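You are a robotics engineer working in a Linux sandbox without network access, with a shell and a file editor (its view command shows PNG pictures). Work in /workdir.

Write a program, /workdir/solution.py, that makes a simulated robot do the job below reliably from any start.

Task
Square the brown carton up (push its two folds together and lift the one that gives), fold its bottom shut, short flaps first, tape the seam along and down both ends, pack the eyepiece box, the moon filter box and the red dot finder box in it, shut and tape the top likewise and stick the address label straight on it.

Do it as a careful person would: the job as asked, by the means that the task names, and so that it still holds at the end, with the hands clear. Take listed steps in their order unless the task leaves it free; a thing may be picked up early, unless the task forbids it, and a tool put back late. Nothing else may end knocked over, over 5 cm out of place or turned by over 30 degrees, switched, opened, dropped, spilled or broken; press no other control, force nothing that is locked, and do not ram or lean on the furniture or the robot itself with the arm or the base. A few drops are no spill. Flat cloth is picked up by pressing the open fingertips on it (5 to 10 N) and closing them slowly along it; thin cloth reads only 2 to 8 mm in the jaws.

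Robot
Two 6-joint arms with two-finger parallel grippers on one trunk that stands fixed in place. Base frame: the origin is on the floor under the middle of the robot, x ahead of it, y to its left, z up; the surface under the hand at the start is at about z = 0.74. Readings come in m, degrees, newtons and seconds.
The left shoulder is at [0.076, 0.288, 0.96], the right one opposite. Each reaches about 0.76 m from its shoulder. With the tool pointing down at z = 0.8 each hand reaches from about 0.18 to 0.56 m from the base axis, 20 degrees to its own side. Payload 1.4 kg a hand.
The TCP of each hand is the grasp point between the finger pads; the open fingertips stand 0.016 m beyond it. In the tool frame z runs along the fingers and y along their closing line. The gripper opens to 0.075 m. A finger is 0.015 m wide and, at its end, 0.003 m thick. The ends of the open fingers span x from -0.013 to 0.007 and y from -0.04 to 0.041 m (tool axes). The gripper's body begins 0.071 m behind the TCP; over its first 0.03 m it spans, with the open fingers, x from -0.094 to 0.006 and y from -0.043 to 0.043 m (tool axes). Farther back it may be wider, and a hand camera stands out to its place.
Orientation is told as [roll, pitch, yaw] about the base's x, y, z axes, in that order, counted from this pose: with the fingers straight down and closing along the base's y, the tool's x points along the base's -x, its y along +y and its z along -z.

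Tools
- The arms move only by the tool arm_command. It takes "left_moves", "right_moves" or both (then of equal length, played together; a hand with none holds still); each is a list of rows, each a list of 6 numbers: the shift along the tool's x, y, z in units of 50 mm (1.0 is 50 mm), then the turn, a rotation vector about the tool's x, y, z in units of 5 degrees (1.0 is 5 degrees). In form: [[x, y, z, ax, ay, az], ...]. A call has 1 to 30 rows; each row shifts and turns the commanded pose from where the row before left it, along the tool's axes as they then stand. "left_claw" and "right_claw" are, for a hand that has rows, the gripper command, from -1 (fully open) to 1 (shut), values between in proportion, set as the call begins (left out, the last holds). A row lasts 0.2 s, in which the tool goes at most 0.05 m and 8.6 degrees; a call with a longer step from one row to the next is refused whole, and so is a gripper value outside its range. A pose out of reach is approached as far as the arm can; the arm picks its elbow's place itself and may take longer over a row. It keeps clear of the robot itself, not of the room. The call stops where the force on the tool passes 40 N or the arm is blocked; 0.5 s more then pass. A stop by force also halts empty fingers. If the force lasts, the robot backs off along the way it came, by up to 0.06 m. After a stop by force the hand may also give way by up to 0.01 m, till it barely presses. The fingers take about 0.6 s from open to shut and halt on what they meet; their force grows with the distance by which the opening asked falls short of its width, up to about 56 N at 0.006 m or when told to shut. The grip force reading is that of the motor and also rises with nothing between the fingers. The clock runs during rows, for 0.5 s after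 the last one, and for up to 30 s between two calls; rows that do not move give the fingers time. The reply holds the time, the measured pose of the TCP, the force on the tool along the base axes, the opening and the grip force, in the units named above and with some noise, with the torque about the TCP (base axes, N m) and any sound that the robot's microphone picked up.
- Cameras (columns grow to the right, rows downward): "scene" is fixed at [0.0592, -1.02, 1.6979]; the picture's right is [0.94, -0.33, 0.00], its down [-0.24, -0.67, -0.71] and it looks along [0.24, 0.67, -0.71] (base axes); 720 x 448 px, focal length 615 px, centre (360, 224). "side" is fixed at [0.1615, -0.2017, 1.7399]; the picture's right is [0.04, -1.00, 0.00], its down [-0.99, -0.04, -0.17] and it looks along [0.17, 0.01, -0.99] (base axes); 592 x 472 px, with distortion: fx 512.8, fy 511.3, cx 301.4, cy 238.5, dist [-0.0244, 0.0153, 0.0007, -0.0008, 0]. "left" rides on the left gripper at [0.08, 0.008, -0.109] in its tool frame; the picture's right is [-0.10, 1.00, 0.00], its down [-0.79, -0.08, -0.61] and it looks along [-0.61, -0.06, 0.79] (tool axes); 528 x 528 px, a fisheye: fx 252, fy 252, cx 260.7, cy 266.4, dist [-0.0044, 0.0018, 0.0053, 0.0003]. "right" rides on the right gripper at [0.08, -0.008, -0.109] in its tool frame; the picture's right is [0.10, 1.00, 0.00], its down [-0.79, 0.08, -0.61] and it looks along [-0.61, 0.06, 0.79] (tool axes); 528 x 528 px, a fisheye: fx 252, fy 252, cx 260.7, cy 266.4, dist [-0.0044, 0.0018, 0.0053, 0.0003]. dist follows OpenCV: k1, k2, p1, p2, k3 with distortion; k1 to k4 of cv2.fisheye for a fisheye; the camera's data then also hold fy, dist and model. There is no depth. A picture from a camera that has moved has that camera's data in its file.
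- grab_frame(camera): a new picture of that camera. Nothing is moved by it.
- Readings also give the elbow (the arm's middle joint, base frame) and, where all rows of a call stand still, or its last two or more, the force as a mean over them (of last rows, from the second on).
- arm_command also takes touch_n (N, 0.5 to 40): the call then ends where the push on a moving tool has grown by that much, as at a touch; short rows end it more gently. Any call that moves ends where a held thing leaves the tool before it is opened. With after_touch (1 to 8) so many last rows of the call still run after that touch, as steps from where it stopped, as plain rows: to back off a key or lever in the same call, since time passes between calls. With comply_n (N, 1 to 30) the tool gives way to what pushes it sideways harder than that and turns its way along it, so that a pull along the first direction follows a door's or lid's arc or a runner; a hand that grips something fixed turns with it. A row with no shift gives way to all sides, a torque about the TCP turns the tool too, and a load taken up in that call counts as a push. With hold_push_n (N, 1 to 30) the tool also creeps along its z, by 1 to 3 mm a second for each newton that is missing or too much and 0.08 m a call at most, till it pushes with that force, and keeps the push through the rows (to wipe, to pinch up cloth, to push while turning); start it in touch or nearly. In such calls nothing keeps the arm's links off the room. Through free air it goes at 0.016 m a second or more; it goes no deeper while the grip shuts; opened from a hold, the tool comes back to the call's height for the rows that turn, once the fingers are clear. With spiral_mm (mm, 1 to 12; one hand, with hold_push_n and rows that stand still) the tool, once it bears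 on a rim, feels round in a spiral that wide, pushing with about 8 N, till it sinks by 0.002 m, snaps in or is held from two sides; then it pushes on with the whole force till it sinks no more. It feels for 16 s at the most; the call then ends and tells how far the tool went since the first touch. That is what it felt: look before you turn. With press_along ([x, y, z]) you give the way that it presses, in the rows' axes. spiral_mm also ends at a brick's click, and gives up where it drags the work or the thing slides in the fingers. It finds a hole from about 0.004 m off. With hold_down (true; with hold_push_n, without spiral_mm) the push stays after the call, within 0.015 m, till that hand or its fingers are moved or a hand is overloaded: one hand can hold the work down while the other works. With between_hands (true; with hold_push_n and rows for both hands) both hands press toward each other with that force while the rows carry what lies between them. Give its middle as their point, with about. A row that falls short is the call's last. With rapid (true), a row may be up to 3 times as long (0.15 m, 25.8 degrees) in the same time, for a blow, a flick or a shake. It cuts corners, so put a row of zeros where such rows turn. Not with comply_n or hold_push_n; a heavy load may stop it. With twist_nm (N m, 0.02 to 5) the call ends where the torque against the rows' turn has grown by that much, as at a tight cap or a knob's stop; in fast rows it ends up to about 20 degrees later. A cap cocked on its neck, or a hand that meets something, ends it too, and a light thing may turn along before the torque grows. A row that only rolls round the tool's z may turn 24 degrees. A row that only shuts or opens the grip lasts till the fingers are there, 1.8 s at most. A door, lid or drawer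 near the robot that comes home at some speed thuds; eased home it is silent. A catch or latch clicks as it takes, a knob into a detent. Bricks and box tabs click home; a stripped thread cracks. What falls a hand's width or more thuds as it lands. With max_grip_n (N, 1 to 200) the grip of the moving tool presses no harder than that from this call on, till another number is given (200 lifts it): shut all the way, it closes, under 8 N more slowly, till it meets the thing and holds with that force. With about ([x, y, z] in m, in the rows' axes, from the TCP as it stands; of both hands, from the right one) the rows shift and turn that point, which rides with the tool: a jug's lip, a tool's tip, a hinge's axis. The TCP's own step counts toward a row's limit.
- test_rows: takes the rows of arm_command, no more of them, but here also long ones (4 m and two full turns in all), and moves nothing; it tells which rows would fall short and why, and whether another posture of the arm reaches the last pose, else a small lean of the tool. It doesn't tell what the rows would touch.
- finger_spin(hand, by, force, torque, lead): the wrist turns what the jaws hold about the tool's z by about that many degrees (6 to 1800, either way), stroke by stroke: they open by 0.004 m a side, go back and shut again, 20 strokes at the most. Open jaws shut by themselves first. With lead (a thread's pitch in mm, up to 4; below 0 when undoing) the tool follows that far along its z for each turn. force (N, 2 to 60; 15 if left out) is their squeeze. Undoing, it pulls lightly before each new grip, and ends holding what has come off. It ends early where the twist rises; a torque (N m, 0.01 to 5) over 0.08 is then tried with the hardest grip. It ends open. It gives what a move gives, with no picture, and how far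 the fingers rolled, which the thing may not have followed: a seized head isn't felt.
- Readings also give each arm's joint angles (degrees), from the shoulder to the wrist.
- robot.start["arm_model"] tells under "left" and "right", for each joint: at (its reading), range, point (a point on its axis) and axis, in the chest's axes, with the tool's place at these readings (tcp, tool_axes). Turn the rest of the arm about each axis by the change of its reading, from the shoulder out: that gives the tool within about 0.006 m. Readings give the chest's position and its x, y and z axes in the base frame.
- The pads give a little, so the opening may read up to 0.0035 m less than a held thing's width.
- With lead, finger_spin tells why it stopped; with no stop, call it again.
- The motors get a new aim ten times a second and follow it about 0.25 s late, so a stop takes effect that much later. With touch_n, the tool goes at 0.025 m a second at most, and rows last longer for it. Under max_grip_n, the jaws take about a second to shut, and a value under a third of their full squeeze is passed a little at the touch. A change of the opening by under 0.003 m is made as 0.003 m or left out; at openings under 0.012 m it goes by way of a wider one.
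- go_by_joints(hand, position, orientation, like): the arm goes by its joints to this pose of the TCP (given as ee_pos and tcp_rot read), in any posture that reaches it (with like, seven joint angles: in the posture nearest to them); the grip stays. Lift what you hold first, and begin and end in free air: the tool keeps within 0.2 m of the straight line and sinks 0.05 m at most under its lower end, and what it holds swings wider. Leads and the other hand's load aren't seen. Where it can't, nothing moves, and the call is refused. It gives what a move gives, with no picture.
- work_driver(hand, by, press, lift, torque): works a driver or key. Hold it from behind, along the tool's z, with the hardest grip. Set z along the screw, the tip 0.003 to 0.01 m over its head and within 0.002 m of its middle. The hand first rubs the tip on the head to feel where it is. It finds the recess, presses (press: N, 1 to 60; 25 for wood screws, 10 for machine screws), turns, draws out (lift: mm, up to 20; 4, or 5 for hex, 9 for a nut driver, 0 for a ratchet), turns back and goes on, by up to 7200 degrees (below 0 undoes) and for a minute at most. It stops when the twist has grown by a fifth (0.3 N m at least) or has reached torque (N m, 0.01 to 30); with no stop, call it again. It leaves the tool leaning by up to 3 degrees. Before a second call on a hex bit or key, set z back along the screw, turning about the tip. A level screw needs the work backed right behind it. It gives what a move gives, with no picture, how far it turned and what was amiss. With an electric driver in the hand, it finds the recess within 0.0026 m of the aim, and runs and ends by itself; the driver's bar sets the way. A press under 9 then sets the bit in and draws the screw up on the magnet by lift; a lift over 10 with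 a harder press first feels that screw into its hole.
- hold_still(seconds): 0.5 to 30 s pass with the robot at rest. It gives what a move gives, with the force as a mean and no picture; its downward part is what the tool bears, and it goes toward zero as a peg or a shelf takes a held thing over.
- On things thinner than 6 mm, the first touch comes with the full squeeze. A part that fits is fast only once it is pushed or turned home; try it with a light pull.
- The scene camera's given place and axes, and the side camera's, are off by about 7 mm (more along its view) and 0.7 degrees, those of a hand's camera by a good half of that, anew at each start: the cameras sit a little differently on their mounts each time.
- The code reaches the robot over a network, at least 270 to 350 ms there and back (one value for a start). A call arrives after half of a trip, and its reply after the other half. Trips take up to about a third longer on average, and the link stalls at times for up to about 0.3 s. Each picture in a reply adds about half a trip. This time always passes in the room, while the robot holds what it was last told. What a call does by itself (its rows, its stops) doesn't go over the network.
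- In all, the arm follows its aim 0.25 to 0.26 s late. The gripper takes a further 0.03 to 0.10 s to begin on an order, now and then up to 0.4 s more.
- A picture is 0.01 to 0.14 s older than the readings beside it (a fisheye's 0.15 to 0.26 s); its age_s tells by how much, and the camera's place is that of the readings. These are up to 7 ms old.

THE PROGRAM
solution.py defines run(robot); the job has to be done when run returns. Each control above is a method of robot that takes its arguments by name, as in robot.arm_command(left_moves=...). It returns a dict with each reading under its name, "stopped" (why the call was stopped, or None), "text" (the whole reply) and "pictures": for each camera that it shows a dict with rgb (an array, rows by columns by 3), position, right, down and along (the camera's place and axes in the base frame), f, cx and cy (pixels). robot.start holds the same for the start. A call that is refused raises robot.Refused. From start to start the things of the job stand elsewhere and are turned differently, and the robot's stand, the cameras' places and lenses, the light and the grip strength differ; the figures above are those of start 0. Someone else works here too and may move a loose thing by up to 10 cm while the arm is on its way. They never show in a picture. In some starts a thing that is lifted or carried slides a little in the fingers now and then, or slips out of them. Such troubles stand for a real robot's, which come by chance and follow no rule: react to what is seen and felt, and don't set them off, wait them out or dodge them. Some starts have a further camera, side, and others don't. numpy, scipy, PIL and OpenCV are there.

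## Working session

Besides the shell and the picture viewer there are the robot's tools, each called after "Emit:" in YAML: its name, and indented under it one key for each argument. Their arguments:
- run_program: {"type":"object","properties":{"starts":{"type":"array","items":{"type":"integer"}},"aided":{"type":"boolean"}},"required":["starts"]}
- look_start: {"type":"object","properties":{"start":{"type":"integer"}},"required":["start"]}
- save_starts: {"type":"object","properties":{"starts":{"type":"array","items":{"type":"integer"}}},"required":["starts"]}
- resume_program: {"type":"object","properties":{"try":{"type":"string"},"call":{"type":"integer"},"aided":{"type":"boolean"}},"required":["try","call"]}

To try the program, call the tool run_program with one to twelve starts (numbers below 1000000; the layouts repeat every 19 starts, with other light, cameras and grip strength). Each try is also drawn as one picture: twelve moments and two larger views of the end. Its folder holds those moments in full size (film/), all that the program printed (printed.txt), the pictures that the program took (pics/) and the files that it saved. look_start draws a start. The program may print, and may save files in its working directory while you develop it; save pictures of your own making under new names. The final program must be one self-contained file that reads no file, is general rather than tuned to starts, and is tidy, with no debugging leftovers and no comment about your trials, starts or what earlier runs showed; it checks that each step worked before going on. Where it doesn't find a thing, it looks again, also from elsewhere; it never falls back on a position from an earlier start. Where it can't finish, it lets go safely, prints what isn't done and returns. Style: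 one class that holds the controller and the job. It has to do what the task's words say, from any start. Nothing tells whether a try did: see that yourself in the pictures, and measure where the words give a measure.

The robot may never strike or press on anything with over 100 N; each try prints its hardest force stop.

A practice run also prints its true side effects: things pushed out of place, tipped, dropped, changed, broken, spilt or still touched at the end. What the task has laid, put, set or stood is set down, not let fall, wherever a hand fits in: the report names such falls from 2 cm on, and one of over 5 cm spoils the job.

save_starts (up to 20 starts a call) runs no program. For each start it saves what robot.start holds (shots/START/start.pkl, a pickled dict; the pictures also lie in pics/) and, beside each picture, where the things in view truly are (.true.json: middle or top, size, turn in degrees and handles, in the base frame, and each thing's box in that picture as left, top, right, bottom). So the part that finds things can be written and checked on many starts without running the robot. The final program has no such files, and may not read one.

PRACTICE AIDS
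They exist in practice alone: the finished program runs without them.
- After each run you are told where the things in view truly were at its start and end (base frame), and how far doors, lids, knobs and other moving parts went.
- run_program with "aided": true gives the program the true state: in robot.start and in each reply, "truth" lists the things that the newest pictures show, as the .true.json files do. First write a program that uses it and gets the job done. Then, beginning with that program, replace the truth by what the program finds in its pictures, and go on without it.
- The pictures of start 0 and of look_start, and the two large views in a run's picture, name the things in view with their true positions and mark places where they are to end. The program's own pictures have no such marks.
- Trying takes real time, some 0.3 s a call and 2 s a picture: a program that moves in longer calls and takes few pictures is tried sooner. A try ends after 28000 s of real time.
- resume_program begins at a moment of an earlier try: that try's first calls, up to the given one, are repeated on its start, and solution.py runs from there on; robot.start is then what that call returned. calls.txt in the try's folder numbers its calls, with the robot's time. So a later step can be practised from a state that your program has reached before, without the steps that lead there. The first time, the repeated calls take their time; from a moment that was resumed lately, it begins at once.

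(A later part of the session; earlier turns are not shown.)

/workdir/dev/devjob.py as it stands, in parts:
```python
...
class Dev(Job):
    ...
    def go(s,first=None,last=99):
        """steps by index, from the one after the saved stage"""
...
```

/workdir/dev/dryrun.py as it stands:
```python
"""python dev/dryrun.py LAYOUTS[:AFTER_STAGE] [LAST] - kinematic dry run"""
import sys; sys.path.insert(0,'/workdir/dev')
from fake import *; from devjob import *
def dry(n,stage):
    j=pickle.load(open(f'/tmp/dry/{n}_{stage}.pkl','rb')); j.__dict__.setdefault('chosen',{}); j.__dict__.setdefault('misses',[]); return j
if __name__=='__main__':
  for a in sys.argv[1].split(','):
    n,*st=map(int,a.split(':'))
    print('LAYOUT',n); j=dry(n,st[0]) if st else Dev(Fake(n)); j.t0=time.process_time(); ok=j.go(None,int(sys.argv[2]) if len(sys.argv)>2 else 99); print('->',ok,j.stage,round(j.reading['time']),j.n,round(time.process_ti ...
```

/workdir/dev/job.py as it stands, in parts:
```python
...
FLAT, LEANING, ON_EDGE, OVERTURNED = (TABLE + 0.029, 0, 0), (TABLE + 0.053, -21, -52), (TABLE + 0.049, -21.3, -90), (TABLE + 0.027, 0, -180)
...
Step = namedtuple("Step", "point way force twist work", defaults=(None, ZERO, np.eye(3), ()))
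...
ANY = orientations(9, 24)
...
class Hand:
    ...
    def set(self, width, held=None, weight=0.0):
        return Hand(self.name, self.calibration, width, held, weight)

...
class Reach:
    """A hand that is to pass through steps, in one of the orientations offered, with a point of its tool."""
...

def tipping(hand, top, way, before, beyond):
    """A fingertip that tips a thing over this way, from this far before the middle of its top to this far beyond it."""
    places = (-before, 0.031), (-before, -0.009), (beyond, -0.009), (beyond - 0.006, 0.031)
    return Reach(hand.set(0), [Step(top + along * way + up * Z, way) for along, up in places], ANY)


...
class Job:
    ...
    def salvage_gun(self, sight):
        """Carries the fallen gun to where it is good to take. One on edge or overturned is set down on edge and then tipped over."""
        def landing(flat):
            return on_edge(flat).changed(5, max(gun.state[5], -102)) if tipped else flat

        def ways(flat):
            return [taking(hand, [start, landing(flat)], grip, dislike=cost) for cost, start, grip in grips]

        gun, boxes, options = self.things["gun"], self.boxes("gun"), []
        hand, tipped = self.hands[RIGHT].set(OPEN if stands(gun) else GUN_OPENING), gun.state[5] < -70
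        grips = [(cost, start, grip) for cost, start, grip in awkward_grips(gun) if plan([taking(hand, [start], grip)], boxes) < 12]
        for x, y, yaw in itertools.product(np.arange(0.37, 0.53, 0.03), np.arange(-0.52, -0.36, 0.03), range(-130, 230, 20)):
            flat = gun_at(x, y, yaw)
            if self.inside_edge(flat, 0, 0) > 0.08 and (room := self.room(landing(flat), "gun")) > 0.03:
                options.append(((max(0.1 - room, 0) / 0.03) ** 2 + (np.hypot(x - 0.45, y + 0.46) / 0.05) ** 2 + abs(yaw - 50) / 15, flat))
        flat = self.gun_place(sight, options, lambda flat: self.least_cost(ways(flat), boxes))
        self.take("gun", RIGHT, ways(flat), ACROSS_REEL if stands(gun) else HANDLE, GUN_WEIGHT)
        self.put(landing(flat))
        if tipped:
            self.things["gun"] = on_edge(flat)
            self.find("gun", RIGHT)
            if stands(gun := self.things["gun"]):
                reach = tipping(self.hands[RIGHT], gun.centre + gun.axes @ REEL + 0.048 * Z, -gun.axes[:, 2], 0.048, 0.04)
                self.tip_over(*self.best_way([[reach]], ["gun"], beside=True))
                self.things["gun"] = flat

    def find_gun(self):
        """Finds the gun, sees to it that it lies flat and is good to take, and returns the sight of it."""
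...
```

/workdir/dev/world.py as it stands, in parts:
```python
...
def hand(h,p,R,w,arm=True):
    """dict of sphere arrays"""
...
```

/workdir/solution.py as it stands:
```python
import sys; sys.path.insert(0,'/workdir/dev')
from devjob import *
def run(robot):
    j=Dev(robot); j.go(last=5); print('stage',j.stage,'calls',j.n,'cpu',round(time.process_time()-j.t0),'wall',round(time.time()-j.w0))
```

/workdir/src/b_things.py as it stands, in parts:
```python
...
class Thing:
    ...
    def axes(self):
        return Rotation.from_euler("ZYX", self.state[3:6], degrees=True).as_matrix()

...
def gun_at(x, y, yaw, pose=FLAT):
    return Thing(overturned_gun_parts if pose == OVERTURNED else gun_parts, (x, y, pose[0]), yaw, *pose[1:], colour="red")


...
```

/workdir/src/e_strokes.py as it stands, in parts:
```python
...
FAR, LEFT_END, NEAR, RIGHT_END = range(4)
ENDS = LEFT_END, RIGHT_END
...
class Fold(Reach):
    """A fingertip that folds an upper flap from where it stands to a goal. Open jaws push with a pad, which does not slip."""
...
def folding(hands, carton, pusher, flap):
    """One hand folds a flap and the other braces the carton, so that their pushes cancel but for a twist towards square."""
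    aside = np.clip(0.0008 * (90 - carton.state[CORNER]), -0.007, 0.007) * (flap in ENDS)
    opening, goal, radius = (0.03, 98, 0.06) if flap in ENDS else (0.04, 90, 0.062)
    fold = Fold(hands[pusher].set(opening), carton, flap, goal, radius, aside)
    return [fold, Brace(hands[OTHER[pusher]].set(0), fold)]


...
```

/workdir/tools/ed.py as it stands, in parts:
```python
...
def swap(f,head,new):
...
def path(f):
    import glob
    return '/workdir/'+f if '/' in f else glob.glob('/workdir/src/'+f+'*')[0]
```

```bash
cd /workdir && cat > /tmp/e4.py <<'EOF'
import sys; sys.path.insert(0,'tools'); from ed import *
sub('e','''    opening, goal, radius = (0.03, 98, 0.06) if flap in ENDS else (0.04, 90, 0.062)
    fold = Fold(hands[pusher].set(opening), carton, flap, goal, radius, aside)
''','''    opening, radius = (0.04, 0.062) if flap == FAR else (0.03, 0.06)
    fold = Fold(hands[pusher].set(opening), carton, flap, 98 if flap in ENDS else 90, radius, aside)
''')
EOF
python /tmp/e4.py; diff <(sed -n '/^def folding/,/^def overf/p' /tmp/src_084/e_strokes.py) <(sed -n '/^def folding/,/^def overf/p' src/e_strokes.py); cat dev/build.py; cat src/a_geometry.py | sed -n 1,60p; for s in 226 231; do grep -n "track\|^== \|let go\|swing" runs/088_start$s/trace.txt | awk '/== [0-9]+ 5 /,/== [0-9]+ 6 /' | cut -c1-170; done
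```

```text
4c4,5
<     fold = Fold(hands[pusher].set(0.03), carton, flap, 98 if flap in ENDS else 90, 0.06, aside)
---
>     opening, radius = (0.04, 0.062) if flap == FAR else (0.03, 0.06)
>     fold = Fold(hands[pusher].set(opening), carton, flap, 98 if flap in ENDS else 90, radius, aside)
import glob,sys
def build(out='/workdir/dev/job.py'):
    open(out,'w').write(''.join(open(f).read() for f in sorted(glob.glob('/workdir/src/*.py'))))
if __name__=='__main__': build(*sys.argv[1:])
"""Erects a flat carton, tapes its bottom, packs it, tapes its top and labels it.

Lengths are in metres, forces in newtons, joint angles in radians and all other angles in degrees.
"""
import contextlib
import copy
import itertools
from collections import namedtuple
from functools import lru_cache, partial

import cv2
import numpy as np
from scipy.interpolate import interp1d
from scipy.sparse.csgraph import dijkstra
from scipy.spatial.transform import Rotation, Slerp

X, Y, Z = np.eye(3)
LEFT, RIGHT = HANDS = ("left", "right")
SIDE, OTHER = {LEFT: 1, RIGHT: -1}, {LEFT: RIGHT, RIGHT: LEFT}
TABLE = 0.74


# ---------------------------------------------------------------- geometry

Box = namedtuple("Box", "centre half axes")


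def vec(*values):
    return np.array(values, float)


def norm(v):
    return np.sqrt(dot(v, v))


def dot(a, b):
    return np.einsum("...i,...i", a, b)


def cross(a, b):
    return (a * b.take((1, 2, 0), -1) - a.take((1, 2, 0), -1) * b).take((1, 2, 0), -1)


def unit(v):
    return v / (norm(v)[..., None] + 1e-12)


def cos(degrees):
    return np.cos(np.radians(degrees))


def sin(degrees):
    return np.sin(np.radians(degrees))


def heading(yaw):
    return vec(cos(yaw), sin(yaw), 0)


def turn(axis, degrees):
301:== 255 5 t=509 cpu=104 wall=695 mem=283/171
302:  swing to 490,-140,818 y-80
303:  255 swing l0.9/t54a101c61 r1.0/t63a-100c102
306:[258] 547 swing |l 299,-57,893 e-21,21,-40 F-4,6,-2 w0 |r 424,-260,884 e12,-12,-3 F4,-4,0 w0 C=331,-183,867,-51,90
308:[260] 550 swing |l 307,-44,901 e-24,24,-46 F-3,4,-3 w0 |r 422,-253,904 e12,-15,-4 F4,-7,-1 w0 C=332,-172,883,-54,95
309:[261] 551 swing |l 302,-40,907 e-18,26,-45 F-3,5,-2 w0 |r 377,-268,912 e12,-11,-3 F3,-5,0 w0 C=303,-169,893,-66,99
310:[262] 553 swing |l 297,-49,916 e-7,28,-30 F-3,10,0 w0 |r 323,-289,918 e12,-10,-3 F2,-7,-1 w0 C=260,-176,867,-79,90
311:[263] 555 swing |l 332,-51,931 e-6,18,-18 F-1,4,-0 w0 |r 350,-282,924 e1,-7,-1 F-1,-2,-0 w0 C=287,-172,866,-79,90
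312:[264] 556 swing |l 372,-46,932 e-2,17,-16 F-2,5,-1 w0 |r 390,-274,925 e2,-8,-2 F-2,-3,-0 w0 C=326,-165,866,-79,90
313:[265] 558 swing |l 410,-41,931 e-1,16,-8 F-4,5,0 w0 |r 428,-268,924 e3,-11,4 F-2,-4,2 w0 C=364,-160,866,-79,90
314:[266] 559 swing |l 450,-36,930 e3,15,5 F-4,7,3 w0 |r 467,-263,922 e4,-15,15 F-1,-7,3 w0 C=404,-155,866,-79,90
315:[267] 560 swing |l 491,-31,926 e12,15,26 F-6,9,7 w0 |r 505,-262,910 e10,-22,27 F-1,-9,4 w0 C=439,-147,866,-83,92 fT=-2
316:[268] 562 swing |l 522,-28,925 e21,15,48 F-6,10,11 w0 |r 521,-261,863 e4,-27,4 F-2,-9,1 w0 C=456,-135,866,-90,92 bT=19
317:[269] 564 swing |l 523,-26,922 e30,-16,78 F-2,6,14 w0 |r 526,-264,857 e-1,-5,4 F-1,-1,1 w0 
318:[270] 566 swing |l 518,3,916 e0,-1,-10 F0,-1,-1 w0 |r 531,-293,858 e-1,3,2 F-3,2,2 w0 C=450,-138,866,-91,90
320:  track 274 sc24,19,36,50 at 522,-146,866 y90 err -5,-5,0 y1.4 W90/88 fl 89,90,89,90 {'bB': 90, 'fB': 90, 'lB': 91, 'rB': 90, 'bT': 19} guess 32,-6,48 y170
321:  let go at 274
324:  track 279 sc56 at 521,-143,866 y89 err -6,-2,0 y0.1 W88/88 fl 91,90,87,90 {'bB': 90, 'fB': 90, 'lB': 91, 'rB': 90, 'bT': 19} guess -1,3,0 y-1
325:  swing to 475,-140,818 y-90
326:  279 swing l0.6/t54a90c150 r0.3/t54a-101c-150
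329:[282] 605 swing |l 481,-22,893 e7,22,-16 F-2,5,-0 w0 |r 472,-262,886 e3,-21,-14 F-2,-6,1 w0 
331:[284] 607 swing |l 475,-22,904 e14,26,-18 F3,7,0 w0 |r 467,-260,905 e9,-27,-14 F2,-8,-1 w0 
332:[285] 609 swing |l 387,-39,925 e5,4,-5 F4,-2,-0 w0 |r 378,-239,921 e-1,2,-4 F2,-0,-1 w0 C=441,-162,866,-83,90
333:[286] 611 swing |l 386,-21,911 e1,-3,4 F0,-0,1 w0 |r 384,-258,913 e-3,5,-0 F-0,-1,-1 w0 
334:[287] 612 swing |l 387,11,910 e4,-1,-2 F2,-1,0 w0 |r 382,-287,913 e-2,4,2 F-1,2,-0 w0 
336:  track 291 sc22,56 at 512,-159,866 y96 err -6,-3,0 y-0.7 W87/88 fl 90,90,89,90 {'bB': 90, 'fB': 90, 'lB': 91, 'rB': 90, 'bT': 19} guess 37,-19,48 y186
337:  let go at 291
340:  track 296 sc53 at 511,-159,866 y96 err -6,-3,0 y-0.5 W87/88 fl 88,90,89,90 {'bB': 90, 'fB': 90, 'lB': 91, 'rB': 90, 'bT': 19} guess -0,-0,0 y0
341:  swing to 475,-160,818 y-90
342:  296 swing l1.2/t45a129c-159 r1.0/t45a-116c162
345:[299] 644 swing |l 463,-47,904 e0,30,-30 F-1,7,-0 w0 |r 484,-278,894 e10,-25,-15 F1,-7,-2 w0 
347:[301] 646 swing |l 457,-44,911 e4,33,-38 F0,7,-2 w0 |r 477,-274,913 e12,-28,-13 F2,-8,-0 w0 C=432,-160,883,-84,95
348:[302] 648 swing |l 387,-40,920 e5,31,-33 F3,5,-1 w0 |r 392,-273,921 e11,-20,-12 F2,-8,-1 w0 C=353,-154,895,-88,101
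349:[303] 651 swing |l 296,-42,927 e3,28,-32 F2,6,-0 w0 |r 286,-277,924 e10,-23,-13 F0,-6,-1 w0 C=255,-155,902,-91,106
350:[304] 652 swing |l 330,-44,936 e4,27,-24 F-1,8,0 w0 |r 321,-277,931 e6,-22,-11 F-2,-6,-1 w0 C=287,-156,919,-91,117
351:[305] 654 swing |l 369,-42,936 e6,28,-21 F-2,9,-1 w0 |r 361,-276,932 e7,-22,-9 F-2,-7,-0 w0 C=328,-155,930,-90,129
352:[306] 655 swing |l 407,-43,930 e8,28,-20 F-2,8,-1 w0 |r 399,-276,926 e7,-23,-8 F-2,-7,-1 w0 C=369,-155,933,-91,141
353:[307] 657 swing |l 444,-42,916 e7,30,-20 F-3,7,-1 w0 |r 436,-274,913 e5,-24,-8 F-3,-5,0 w0 C=410,-154,927,-90,154
354:[308] 658 swing |l 476,-42,890 e6,32,-22 F-3,7,-0 w0 |r 468,-273,890 e3,-25,-6 F-3,-6,1 w0 C=450,-153,910,-91,169 lB=90
355:[309] 660 swing |l 500,-44,870 e7,32,-19 F-3,7,-0 w0 |r 493,-275,869 e6,-28,-3 F-4,-5,0 w0 C=481,-155,895,-91,180
356:[310] 662 swing |l 498,-39,864 e4,-0,10 F0,-0,0 w0 |r 496,-278,866 e-0,1,5 F2,0,-0 w0 
357:[311] 663 swing |l 496,-7,857 e-1,1,-10 F2,0,0 w0 |r 495,-308,867 e-1,1,2 F-1,0,-1 w0 
359:  track 315 sc59,23 at 478,-159,818 y-90 err -4,-0,-0 y-0.4 W91/88 fl 0,0,0,0 {'bB': 90, 'fB': 90, 'lB': 90, 'rB': 90, 'bT': 19} guess 3,1,-0 y-0
360:== 315 6 t=665 cpu=208 wall=1143 mem=283/150
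307:== 264 5 t=520 cpu=85 wall=735 mem=277/172
308:  swing to 490,-140,818 y-80
309:  264 swing l1.2/t54a101c61 r1.5/t63a-100c102
314:[269] 560 swing |l 296,-63,892 e-29,20,-40 F-4,6,1 w0 |r 435,-257,884 e14,-15,-4 F5,-4,-0 w0 
316:[271] 563 swing |l 304,-47,903 e-29,21,-42 F-6,6,-2 w0 |r 432,-249,903 e13,-14,-6 F5,-7,-1 w0 C=333,-175,887,-50,97
317:[272] 565 swing |l 299,-41,910 e-22,24,-40 F-3,6,-1 w0 |r 382,-269,914 e13,-11,-2 F4,-7,-1 w0 C=300,-173,899,-64,102
318:[273] 566 swing |l 298,-52,918 e-12,23,-26 F-2,7,-0 w0 |r 323,-294,920 e13,-12,-2 F2,-8,-2 w0 C=252,-184,866,-78,90
319:[274] 568 swing |l 333,-52,932 e-7,16,-15 F-2,4,-0 w0 |r 349,-285,924 e-0,-8,-2 F-0,-5,0 w0 C=280,-176,866,-80,90
320:[275] 569 swing |l 373,-49,940 e-3,12,-7 F-2,2,0 w0 |r 388,-272,924 e0,-3,-3 F0,0,1 w0 C=319,-163,866,-80,90
321:[276] 571 swing |l 409,-54,939 e-3,1,0 F-3,1,-0 w0 |r 421,-261,922 e-3,0,2 F-1,1,0 w0 C=330,-158,866,-76,90
322:[277] 573 swing |l 411,-46,933 e8,-20,27 F1,-1,3 w0 |r 431,-277,917 e-1,2,2 F1,-1,0 w0 
323:[278] 574 swing |l 405,-19,930 e-0,-4,-6 F2,-2,-0 w0 |r 438,-306,918 e0,2,3 F-1,2,0 w0 
325:  track 282 sc24,17,27,61 at 406,-141,866 y104 err 1,1,0 y-0.5 W88/87 fl 90,90,90,90 {'lB': 90, 'fB': 90, 'bB': 90, 'rB': 90} guess -84,-1,48 y184
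326:  let go at 282
329:  track 287 sc53 at 406,-141,866 y103 err 1,1,0 y-0.7 W88/87 fl 92,90,88,90 {'lB': 90, 'fB': 90, 'bB': 90, 'rB': 90} guess -0,0,0 y-0
330:  swing to 490,-140,818 y-80
331:  287 swing l1.2/t54a112c36 r1.5/t54a-101c-150
335:[291] 608 swing |l 352,-30,899 e-6,28,-35 F-2,7,-1 w0 |r 386,-268,888 e12,-19,-12 F2,-6,0 w0 
337:[293] 610 swing |l 365,-28,908 e-4,30,-42 F-2,8,-1 w0 |r 397,-265,908 e12,-23,-14 F1,-8,-1 w0 C=341,-156,887,-77,97
338:[294] 612 swing |l 342,-38,919 e5,26,-30 F0,5,-0 w0 |r 364,-278,909 e16,-21,-15 F2,-8,-1 w0 C=312,-165,895,-80,102
339:[295] 613 swing |l 306,-50,923 e7,28,-33 F-1,7,-0 w0 |r 320,-292,913 e15,-21,-16 F3,-7,-1 w0 C=271,-178,902,-82,105
340:[296] 615 swing |l 332,-46,929 e-1,29,-30 F-3,8,-0 w0 |r 351,-287,922 e8,-23,-12 F-1,-6,0 w0 C=299,-174,917,-80,114
341:[297] 616 swing |l 369,-41,928 e-2,27,-30 F-4,7,-1 w0 |r 391,-280,925 e9,-24,-9 F-1,-5,0 w0 C=339,-168,931,-80,126
342:[298] 618 swing |l 407,-35,924 e-1,27,-26 F-4,8,1 w0 |r 431,-273,920 e12,-26,-7 F0,-7,-0 w0 C=383,-160,937,-80,139
343:[299] 619 swing |l 444,-27,908 e-2,28,-27 F-2,7,-0 w0 |r 470,-264,905 e14,-26,-9 F1,-7,-0 w0 C=429,-150,931,-80,156
344:[300] 621 swing |l 477,-21,885 e-3,31,-28 F-2,7,-1 w0 |r 500,-257,879 e10,-27,-10 F-2,-6,-0 w0 C=469,-142,913,-81,171
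345:[301] 622 swing |l 500,-16,863 e-1,32,-26 F-3,6,0 w0 |r 522,-252,859 e11,-27,-6 F-1,-3,-0 w0 C=498,-135,895,-81,180
346:[302] 625 swing |l 499,-14,859 e4,-2,10 F-0,-0,0 w0 |r 525,-258,856 e2,1,3 F-2,1,1 w0 
347:[303] 626 swing |l 493,18,856 e1,-0,-3 F2,-1,-1 w0 |r 532,-287,854 e1,2,-0 F-1,1,0 w0 
349:  track 307 sc61,19 at 500,-135,818 y-81 err 1,4,-0 y-0.2 W91/87 fl 0,0,0,0 {'lB': 90, 'fB': 90, 'bB': 90, 'rB': 90} guess 10,5,-0 y-1
350:== 307 6 t=630 cpu=135 wall=1010 mem=277/151
```

```bash
cd /workdir && cat > /tmp/e5.py <<'EOF'
import sys; sys.path.insert(0,'tools'); from ed import *
swap('e','def tipping','''def tipping(hand, top, way, before, beyond, rise=0.0):
    """A fingertip that tips a thing over this way, from this far before the middle of its top to this far beyond it.

    A thing that would rather slide is helped over by a stroke that rises."""
    places = (-before, 0.031), (-before, -0.009 - rise / 2), (beyond, -0.009 + rise / 2), (beyond - 0.006, 0.031)
    return Reach(hand.set(0), [Step(top + along * way + up * Z, way) for along, up in places], ANY)
''')
sub('g','-gun.axes[:, 2], 0.048, 0.04)','-gun.axes[:, 2], 0.048, 0.04, 0.02)')
EOF
python /tmp/e5.py && python dev/build.py && cat > /tmp/q.py <<'EOF'
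import sys; sys.path.insert(0,'/workdir/dev')
from dryrun import *
j=dry(4,3); j.go(4,4)
j.gun_home=j.things['gun']; j.things['gun']=gun_at(.52,-.42,120,ON_EDGE); j.find_gun(); print('ok')
EOF
timeout 100 python /tmp/q.py; python dev/build.py solution.py; python -c "import solution" && wc solution.py; grep -n "open(\|import os\|pickle\|print(" solution.py; awk 'length>150' solution.py | wc -l; cp solution.py /tmp/sol_090.py; rm -rf /tmp/src_090; cp -r src /tmp/src_090; df -h /workdir | tail -1; free -m | head -2; pgrep -af python | head
```

```text
== 131 4 t=200 cpu=1 wall=23329 mem=141/141
UNFIN salvage 134 520,-420,789 120,-21,-90
  135 take r4.3/t90a-75c15
UNFIN   to 160 460,-490,769 50,0,0 cpu 1
ok
  2602  16579 140490 solution.py
2585:                print(f"Trying to {words}: {trouble}.")
2598:            print("Not done: " + "; ".join(words for words, _ in steps) + ".")
2
/dev/vda        252G   20G   62G  25% /
               total        used        free      shared  buff/cache   available
Mem:            3984         465        3275          13         540        3519
```

Emit:
run_program:
  starts: [233,234,235,236,237,238,239,240,241,242,243,244]
  aided: false

```text
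start 233: the program ran to its end; ended at 1168 s after 609 calls; force stops 0; side effects: none; picture: runs/090_start233/film.png
truly, at the start (base frame, m): brown carton middle [0.406, -0.152, 0.742], turned -72.0 degrees; eyepiece box middle [0.453, 0.121, 0.771], turned 122.0 degrees; brown carton inside top [0.363, -0.166, 0.819], turned -72.0 degrees; moon filter box middle [0.416, 0.18, 0.761], turned 122.0 degrees; red dot finder box middle [0.379, 0.239, 0.769], turned 122.0 degrees; address label middle [0.59, 0.117, 0.815], turned -75.0 degrees; brown carton left bottom flap middle [0.316, -0.15, 0.748], turned to 0.0 degrees (shut 90.0, open 0.0); brown carton front bottom flap middle [0.321, -0.179, 0.742], turned to -0.0 degrees (shut 90.0, open 0.0); brown carton left wall middle [0.396, -0.123, 0.748], turned to 2.0 degrees (shut 90.0, open 0.0); goods board middle [0.416, 0.18, 0.744], turned 122.0 degrees; brown carton back bottom flap middle [0.368, -0.322, 0.751], turned to 0.0 degrees (shut 90.0, open 0.0); brown carton back wall middle [0.452, -0.295, 0.751], turned to 178.0 degrees (shut 90.0, open 0.0); brown carton left top flap middle [0.477, -0.097, 0.748], turned to 0.0 degrees (shut 90.0, open 0.0); brown carton front top flap middle [0.49, -0.125, 0.742], turned to -0.0 degrees (shut 90.0, open 0.0); brown carton right bottom flap middle [0.381, -0.349, 0.744], turned to -0.0 degrees (shut 90.0, open 0.0); brown carton right wall middle [0.461, -0.323, 0.744], turned to 2.0 degrees (shut 90.0, open 0.0)
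truly, at the end (base frame, m): brown carton middle [0.439, -0.027, 0.792], turned -43.0 degrees; eyepiece box middle [0.361, -0.095, 0.765], turned 136.0 degrees; brown carton inside top [0.387, -0.083, 0.748], turned -43.0 degrees; moon filter box middle [0.393, -0.143, 0.76], turned 136.0 degrees; red dot finder box middle [0.38, -0.087, 0.807], turned 136.0 degrees; address label middle [0.365, -0.091, 0.845], turned -133.0 degrees; goods board middle [0.416, 0.18, 0.744], turned 122.0 degrees; red tape gun middle [0.453, -0.509, 0.769], turned 9.0 degrees; brown carton back top flap middle [0.357, -0.107, 0.843], turned to 90.3 degrees (shut 90.0, open 0.0); brown carton left top flap middle [0.334, -0.035, 0.838], turned to 91.3 degrees (shut 90.0, open 0.0); brown carton right top flap middle [0.436, -0.127, 0.839], turned to 90.0 degrees (shut 90.0, open 0.0); brown carton back wall middle [0.331, -0.135, 0.792], turned to 88.0 degrees (shut 90.0, open 0.0); brown carton left wall middle [0.307, -0.008, 0.792], turned to 92.0 degrees (shut 90.0, open 0.0); brown carton right wall middle [0.463, -0.154, 0.792], turned to 92.0 degrees (shut 90.0, open 0.0); brown carton front top flap middle [0.413, -0.055, 0.843], turned to 90.3 degrees (shut 90.0, open 0.0); label feeder middle [0.615, 0.123, 0.777], turned -75.0 degrees
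truly, parts that move: brown carton left bottom flap turns from 90 (shut) to 0 (open) degrees: 0 at the start, 0 to 146.7 on the way, 89.7 at the end; brown carton front bottom flap turns from 90 (shut) to 0 (open) degrees: -0 at the start, -2.5 to 90.3 on the way, 90 at the end; brown carton left wall turns from 90 (shut) to 0 (open) degrees: 2 at the start, 2 to 135 on the way, 92 at the end; brown carton back bottom flap turns from 90 (shut) to 0 (open) degrees: 0 at the start, -9.5 to 90.3 on the way, 90 at the end; brown carton back wall turns from 90 (shut) to 0 (open) degrees: 178 at the start, 45 to 178 on the way, 88 at the end; brown carton left top flap turns from 90 (shut) to 0 (open) degrees: 0 at the start, 0 to 151.2 on the way, 91.3 at the end; brown carton front top flap turns from 90 (shut) to 0 (open) degrees: -0 at the start, -2.5 to 90.3 on the way, 90.3 at the end; brown carton right bottom flap turns from 90 (shut) to 0 (open) degrees: -0 at the start, -0 to 146.1 on the way, 89.7 at the end
Trying to pack the moon filter box: the moon filter box does not show in the carton.

start 234: the program ran to its end; ended at 1292 s after 650 calls; force stops 0; side effects: none; picture: runs/090_start234/film.png
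truly, at the start (base frame, m): brown carton middle [0.39, -0.17, 0.742], turned -90.0 degrees; eyepiece box middle [0.384, 0.072, 0.771], turned 167.0 degrees; brown carton inside top [0.345, -0.17, 0.818], turned -90.0 degrees; moon filter box middle [0.316, 0.088, 0.761], turned 167.0 degrees; red dot finder box middle [0.248, 0.104, 0.769], turned 167.0 degrees; address label middle [0.514, 0.11, 0.815], turned -90.0 degrees; goods board middle [0.316, 0.088, 0.744], turned 167.0 degrees; brown carton left bottom flap middle [0.305, -0.14, 0.748], turned to 0.0 degrees (shut 90.0, open 0.0); brown carton front bottom flap middle [0.301, -0.17, 0.742], turned to 0.0 degrees (shut 90.0, open 0.0); brown carton left wall middle [0.39, -0.14, 0.748], turned to 2.0 degrees (shut 90.0, open 0.0); brown carton back bottom flap middle [0.301, -0.32, 0.751], turned to 0.0 degrees (shut 90.0, open 0.0); brown carton back wall middle [0.39, -0.32, 0.751], turned to 178.0 degrees (shut 90.0, open 0.0); brown carton right bottom flap middle [0.305, -0.35, 0.744], turned to -0.0 degrees (shut 90.0, open 0.0); brown carton left top flap middle [0.475, -0.14, 0.748], turned to 0.0 degrees (shut 90.0, open 0.0); brown carton front top flap middle [0.479, -0.17, 0.742], turned to 0.0 degrees (shut 90.0, open 0.0); brown carton right wall middle [0.39, -0.35, 0.744], turned to 2.0 degrees (shut 90.0, open 0.0)
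truly, at the end (base frame, m): brown carton middle [0.457, -0.117, 0.792], turned -55.0 degrees; eyepiece box middle [0.404, -0.142, 0.767], turned 128.0 degrees; brown carton inside top [0.394, -0.161, 0.748], turned -55.0 degrees; moon filter box middle [0.471, -0.199, 0.76], turned -50.0 degrees; red dot finder box middle [0.408, -0.158, 0.808], turned 127.0 degrees; address label middle [0.368, -0.174, 0.845], turned -146.0 degrees; brown carton right top flap middle [0.434, -0.221, 0.839], turned to 90.0 degrees (shut 90.0, open 0.0); brown carton back top flap middle [0.366, -0.189, 0.843], turned to 90.3 degrees (shut 90.0, open 0.0); red tape gun middle [0.4, -0.491, 0.769], turned 0.0 degrees; brown carton back wall middle [0.335, -0.211, 0.792], turned to 92.6 degrees (shut 90.0, open 0.0); brown carton right wall middle [0.457, -0.251, 0.792], turned to 87.4 degrees (shut 90.0, open 0.0); goods board middle [0.317, 0.088, 0.744], turned 167.0 degrees; brown carton front top flap middle [0.425, -0.139, 0.843], turned to 90.3 degrees (shut 90.0, open 0.0); brown carton left top flap middle [0.357, -0.107, 0.835], turned to 95.9 degrees (shut 90.0, open 0.0); brown carton back bottom flap middle [0.366, -0.189, 0.742], turned to 90.0 degrees (shut 90.0, open 0.0); label feeder middle [0.54, 0.11, 0.777], turned -90.0 degrees
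truly, parts that move: brown carton left bottom flap turns from 90 (shut) to 0 (open) degrees: 0 at the start, 0 to 154.1 on the way, 89.7 at the end; brown carton front bottom flap turns from 90 (shut) to 0 (open) degrees: 0 at the start, -3.3 to 90.4 on the way, 90 at the end; brown carton left wall turns from 90 (shut) to 0 (open) degrees: 2 at the start, 2 to 135 on the way, 87.4 at the end; brown carton back bottom flap turns from 90 (shut) to 0 (open) degrees: 0 at the start, -10.1 to 90.3 on the way, 90 at the end; brown carton back wall turns from 90 (shut) to 0 (open) degrees: 178 at the start, 45 to 178 on the way, 92.6 at the end; brown carton right bottom flap turns from 90 (shut) to 0 (open) degrees: -0 at the start, -0 to 146.8 on the way, 89.7 at the end; brown carton left top flap turns from 90 (shut) to 0 (open) degrees: 0 at the start, 0 to 158 on the way, 95.9 at the end; brown carton front top flap turns from 90 (shut) to 0 (open) degrees: 0 at the start, -2.5 to 90.3 on the way, 90.3 at the end
Trying to pack the moon filter box: the fingers missed the moon filter box.

start 235: the program ran to its end; ended at 1277 s after 662 calls; force stops 0; side effects: none; picture: runs/090_start235/film.png
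truly, at the start (base frame, m): brown carton middle [0.497, -0.099, 0.742], turned -75.0 degrees; eyepiece box middle [0.462, 0.297, 0.771], turned -101.0 degrees; brown carton inside top [0.454, -0.111, 0.818], turned -75.0 degrees; moon filter box middle [0.449, 0.228, 0.761], turned -101.0 degrees; red dot finder box middle [0.436, 0.159, 0.769], turned -101.0 degrees; address label middle [0.611, 0.138, 0.815], turned -60.0 degrees; brown carton left bottom flap middle [0.407, -0.092, 0.748], turned to 0.0 degrees (shut 90.0, open 0.0); brown carton front bottom flap middle [0.411, -0.122, 0.742], turned to 0.0 degrees (shut 90.0, open 0.0); brown carton back bottom flap middle [0.449, -0.267, 0.751], turned to 0.0 degrees (shut 90.0, open 0.0); brown carton left wall middle [0.489, -0.07, 0.748], turned to 2.0 degrees (shut 90.0, open 0.0); brown carton right bottom flap middle [0.461, -0.295, 0.744], turned to -0.0 degrees (shut 90.0, open 0.0); goods board middle [0.449, 0.228, 0.744], turned -101.0 degrees; brown carton back wall middle [0.535, -0.244, 0.751], turned to 178.0 degrees (shut 90.0, open 0.0); brown carton right wall middle [0.543, -0.273, 0.744], turned to 2.0 degrees (shut 90.0, open 0.0); brown carton left top flap middle [0.571, -0.048, 0.748], turned to 0.0 degrees (shut 90.0, open 0.0); brown carton front top flap middle [0.583, -0.076, 0.742], turned to 0.0 degrees (shut 90.0, open 0.0)
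truly, at the end (base frame, m): brown carton middle [0.531, -0.067, 0.792], turned -48.0 degrees; eyepiece box middle [0.456, -0.13, 0.765], turned -46.0 degrees; brown carton inside top [0.475, -0.119, 0.748], turned -48.0 degrees; moon filter box middle [0.484, -0.188, 0.76], turned -49.0 degrees; red dot finder box middle [0.467, -0.128, 0.807], turned -49.0 degrees; address label middle [0.451, -0.129, 0.846], turned -138.0 degrees; goods board middle [0.449, 0.228, 0.744], turned -101.0 degrees; brown carton back top flap middle [0.45, -0.149, 0.843], turned to 90.2 degrees (shut 90.0, open 0.0); brown carton back wall middle [0.422, -0.175, 0.792], turned to 92.6 degrees (shut 90.0, open 0.0); brown carton right top flap middle [0.522, -0.173, 0.839], turned to 90.0 degrees (shut 90.0, open 0.0); brown carton right wall middle [0.548, -0.2, 0.792], turned to 87.4 degrees (shut 90.0, open 0.0); red tape gun middle [0.563, -0.52, 0.769], turned -1.0 degrees; brown carton left wall middle [0.405, -0.042, 0.792], turned to 87.4 degrees (shut 90.0, open 0.0); brown carton left top flap middle [0.432, -0.069, 0.837], turned to 92.8 degrees (shut 90.0, open 0.0); brown carton front top flap middle [0.503, -0.093, 0.843], turned to 90.3 degrees (shut 90.0, open 0.0); brown carton back bottom flap middle [0.45, -0.149, 0.742], turned to 90.0 degrees (shut 90.0, open 0.0)
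truly, parts that move: brown carton left bottom flap turns from 90 (shut) to 0 (open) degrees: 0 at the start, -0.3 to 150.1 on the way, 89.7 at the end; brown carton front bottom flap turns from 90 (shut) to 0 (open) degrees: 0 at the start, -2.3 to 90.3 on the way, 90 at the end; brown carton back bottom flap turns from 90 (shut) to 0 (open) degrees: 0 at the start, -6.7 to 90.3 on the way, 90 at the end; brown carton left wall turns from 90 (shut) to 0 (open) degrees: 2 at the start, 2 to 135 on the way, 87.4 at the end; brown carton right bottom flap turns from 90 (shut) to 0 (open) degrees: -0 at the start, -0 to 143.7 on the way, 89.7 at the end; brown carton back wall turns from 90 (shut) to 0 (open) degrees: 178 at the start, 45 to 178 on the way, 92.6 at the end; brown carton right wall turns from 90 (shut) to 0 (open) degrees: 2 at the start, 2 to 135 on the way, 87.4 at the end; brown carton left top flap turns from 90 (shut) to 0 (open) degrees: 0 at the start, 0 to 153.5 on the way, 92.8 at the end
Trying to fold the long bottom flaps: a flap is not folded far enough.
Trying to pack the moon filter box: the moon filter box does not show in the carton.

start 236: the program ran to its end; ended at 1150 s after 595 calls; force stops 1, the hardest at 40 N; side effects: none; picture: runs/090_start236/film.png
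truly, at the start (base frame, m): brown carton middle [0.44, -0.17, 0.742], turned -90.0 degrees; eyepiece box middle [0.428, 0.209, 0.771], turned -180.0 degrees; brown carton inside top [0.395, -0.17, 0.818], turned -90.0 degrees; moon filter box middle [0.358, 0.209, 0.761], turned -180.0 degrees; red dot finder box middle [0.288, 0.209, 0.769], turned -180.0 degrees; address label middle [0.564, 0.11, 0.815], turned -90.0 degrees; goods board middle [0.358, 0.209, 0.744], turned -180.0 degrees; brown carton left bottom flap middle [0.355, -0.14, 0.748], turned to 0.0 degrees (shut 90.0, open 0.0); brown carton front bottom flap middle [0.351, -0.17, 0.742], turned to 0.0 degrees (shut 90.0, open 0.0); brown carton left wall middle [0.44, -0.14, 0.748], turned to 2.0 degrees (shut 90.0, open 0.0); brown carton back bottom flap middle [0.351, -0.32, 0.751], turned to 0.0 degrees (shut 90.0, open 0.0); brown carton left top flap middle [0.525, -0.14, 0.748], turned to 0.0 degrees (shut 90.0, open 0.0); label feeder middle [0.59, 0.11, 0.777], turned -90.0 degrees; brown carton front top flap middle [0.529, -0.17, 0.742], turned to 0.0 degrees (shut 90.0, open 0.0); brown carton right bottom flap middle [0.355, -0.35, 0.744], turned to -0.0 degrees (shut 90.0, open 0.0); brown carton back wall middle [0.44, -0.32, 0.751], turned to 178.0 degrees (shut 90.0, open 0.0)
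truly, at the end (base frame, m): brown carton middle [0.465, -0.016, 0.792], turned -57.0 degrees; eyepiece box middle [0.422, -0.04, 0.765], turned 125.0 degrees; moon filter box middle [0.471, -0.076, 0.76], turned 125.0 degrees; red dot finder box middle [0.418, -0.049, 0.807], turned 124.0 degrees; address label middle [0.427, -0.052, 0.845], turned -147.0 degrees; goods board middle [0.358, 0.209, 0.744], turned -180.0 degrees; brown carton left top flap middle [0.367, -0.002, 0.839], turned to 90.8 degrees (shut 90.0, open 0.0); brown carton left wall middle [0.344, 0.029, 0.792], turned to 87.4 degrees (shut 90.0, open 0.0); red tape gun middle [0.462, -0.497, 0.769], turned 0.0 degrees; brown carton front top flap middle [0.433, -0.037, 0.843], turned to 90.1 degrees (shut 90.0, open 0.0); brown carton right top flap middle [0.439, -0.119, 0.839], turned to 89.8 degrees (shut 90.0, open 0.0); brown carton left bottom flap middle [0.367, -0.002, 0.745], turned to 89.7 degrees (shut 90.0, open 0.0); brown carton back top flap middle [0.372, -0.084, 0.843], turned to 90.1 degrees (shut 90.0, open 0.0); brown carton right wall middle [0.461, -0.15, 0.792], turned to 87.4 degrees (shut 90.0, open 0.0); label feeder middle [0.59, 0.11, 0.777], turned -90.0 degrees; brown carton back wall middle [0.34, -0.105, 0.792], turned to 92.6 degrees (shut 90.0, open 0.0)
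truly, parts that move: brown carton left bottom flap turns from 90 (shut) to 0 (open) degrees: 0 at the start, 0 to 151.1 on the way, 89.7 at the end; brown carton front bottom flap turns from 90 (shut) to 0 (open) degrees: 0 at the start, -2.3 to 90.3 on the way, 90 at the end; brown carton left wall turns from 90 (shut) to 0 (open) degrees: 2 at the start, 2 to 135 on the way, 87.4 at the end; brown carton back bottom flap turns from 90 (shut) to 0 (open) degrees: 0 at the start, -5.9 to 90.3 on the way, 90 at the end; brown carton left top flap turns from 90 (shut) to 0 (open) degrees: 0 at the start, 0 to 149.9 on the way, 90.8 at the end; brown carton front top flap turns from 90 (shut) to 0 (open) degrees: 0 at the start, -2.3 to 90.1 on the way, 90.1 at the end; brown carton right bottom flap turns from 90 (shut) to 0 (open) degrees: -0 at the start, -0 to 147.1 on the way, 89.7 at the end; brown carton back wall turns from 90 (shut) to 0 (open) degrees: 178 at the start, 45 to 178 on the way, 92.6 at the end

start 237: the program ran to its end; ended at 1032 s after 558 calls; force stops 0; side effects: none; picture: runs/090_start237/film.png
truly, at the start (base frame, m): brown carton middle [0.384, -0.15, 0.742], turned -79.0 degrees; eyepiece box middle [0.359, 0.24, 0.771], turned -53.0 degrees; brown carton inside top [0.34, -0.158, 0.818], turned -79.0 degrees; moon filter box middle [0.401, 0.185, 0.761], turned -53.0 degrees; red dot finder box middle [0.443, 0.129, 0.769], turned -53.0 degrees; address label middle [0.596, 0.121, 0.815], turned -103.0 degrees; goods board middle [0.401, 0.185, 0.744], turned -53.0 degrees; brown carton left bottom flap middle [0.295, -0.136, 0.748], turned to 0.0 degrees (shut 90.0, open 0.0); brown carton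 front bottom flap middle [0.297, -0.166, 0.742], turned to 0.0 degrees (shut 90.0, open 0.0); brown carton left wall middle [0.379, -0.12, 0.748], turned to 2.0 degrees (shut 90.0, open 0.0); brown carton left top flap middle [0.462, -0.104, 0.748], turned to 0.0 degrees (shut 90.0, open 0.0); brown carton back bottom flap middle [0.325, -0.313, 0.751], turned to 0.0 degrees (shut 90.0, open 0.0); brown carton front top flap middle [0.472, -0.133, 0.742], turned to 0.0 degrees (shut 90.0, open 0.0); brown carton back wall middle [0.412, -0.297, 0.751], turned to 178.0 degrees (shut 90.0, open 0.0); brown carton right bottom flap middle [0.334, -0.342, 0.744], turned to -0.0 degrees (shut 90.0, open 0.0); label feeder middle [0.621, 0.115, 0.777], turned -103.0 degrees
truly, at the end (base frame, m): brown carton middle [0.435, -0.037, 0.792], turned -45.0 degrees; eyepiece box middle [0.364, -0.103, 0.767], turned -45.0 degrees; brown carton inside top [0.381, -0.091, 0.748], turned -45.0 degrees; moon filter box middle [0.391, -0.157, 0.76], turned -47.0 degrees; red dot finder box middle [0.375, -0.105, 0.809], turned -46.0 degrees; address label middle [0.397, -0.075, 0.845], turned -137.0 degrees; goods board middle [0.401, 0.185, 0.744], turned -53.0 degrees; red tape gun middle [0.45, -0.476, 0.769], turned -4.0 degrees; brown carton back top flap middle [0.359, -0.123, 0.843], turned to 90.1 degrees (shut 90.0, open 0.0); brown carton right top flap middle [0.431, -0.143, 0.839], turned to 90.3 degrees (shut 90.0, open 0.0); brown carton back wall middle [0.332, -0.15, 0.792], turned to 92.6 degrees (shut 90.0, open 0.0); brown carton right wall middle [0.459, -0.169, 0.792], turned to 87.4 degrees (shut 90.0, open 0.0); brown carton left top flap middle [0.336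, -0.044, 0.836], turned to 94.7 degrees (shut 90.0, open 0.0); brown carton left wall middle [0.308, -0.018, 0.792], turned to 87.4 degrees (shut 90.0, open 0.0); brown carton front top flap middle [0.408, -0.064, 0.843], turned to 90.3 degrees (shut 90.0, open 0.0); brown carton back bottom flap middle [0.359, -0.123, 0.742], turned to 90.0 degrees (shut 90.0, open 0.0)
truly, parts that move: brown carton left bottom flap turns from 90 (shut) to 0 (open) degrees: 0 at the start, 0 to 149.4 on the way, 89.7 at the end; brown carton front bottom flap turns from 90 (shut) to 0 (open) degrees: 0 at the start, -5.5 to 90.3 on the way, 90 at the end; brown carton left wall turns from 90 (shut) to 0 (open) degrees: 2 at the start, 2 to 135 on the way, 87.4 at the end; brown carton left top flap turns from 90 (shut) to 0 (open) degrees: 0 at the start, 0 to 156.8 on the way, 94.7 at the end; brown carton back bottom flap turns from 90 (shut) to 0 (open) degrees: 0 at the start, -10.8 to 90.4 on the way, 90 at the end; brown carton front top flap turns from 90 (shut) to 0 (open) degrees: 0 at the start, -3.3 to 90.4 on the way, 90.3 at the end; brown carton back wall turns from 90 (shut) to 0 (open) degrees: 178 at the start, 45 to 178 on the way, 92.6 at the end; brown carton right bottom flap turns from 90 (shut) to 0 (open) degrees: -0 at the start, -0 to 152.5 on the way, 89.7 at the end

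start 238: the program ran to its end; ended at 1208 s after 607 calls; force stops 0; side effects: moon filter box was let fall 2 cm into its place; picture: runs/090_start238/film.png
truly, at the start (base frame, m): eyepiece box middle [0.35, 0.173, 0.771], turned -86.0 degrees; brown carton inside top [0.445, -0.143, 0.818], turned -97.0 degrees; moon filter box middle [0.355, 0.103, 0.761], turned -86.0 degrees; red dot finder box middle [0.36, 0.033, 0.769], turned -86.0 degrees; address label middle [0.564, 0.11, 0.815], turned -90.0 degrees; goods board middle [0.355, 0.103, 0.744], turned -86.0 degrees; brown carton front bottom flap middle [0.401, -0.138, 0.742], turned to 0.0 degrees (shut 90.0, open 0.0); brown carton left bottom flap middle [0.409, -0.108, 0.748], turned to 0.0 degrees (shut 90.0, open 0.0); brown carton back bottom flap middle [0.383, -0.286, 0.751], turned to 0.0 degrees (shut 90.0, open 0.0); brown carton right bottom flap middle [0.383, -0.317, 0.744], turned to -0.0 degrees (shut 90.0, open 0.0); brown carton left wall middle [0.493, -0.119, 0.748], turned to 2.0 degrees (shut 90.0, open 0.0); brown carton back wall middle [0.471, -0.298, 0.751], turned to 178.0 degrees (shut 90.0, open 0.0); label feeder middle [0.59, 0.11, 0.777], turned -90.0 degrees; brown carton right wall middle [0.467, -0.328, 0.744], turned to 2.0 degrees (shut 90.0, open 0.0); brown carton left top flap middle [0.578, -0.13, 0.748], turned to 0.0 degrees (shut 90.0, open 0.0); brown carton front top flap middle [0.578, -0.16, 0.742], turned to 0.0 degrees (shut 90.0, open 0.0)
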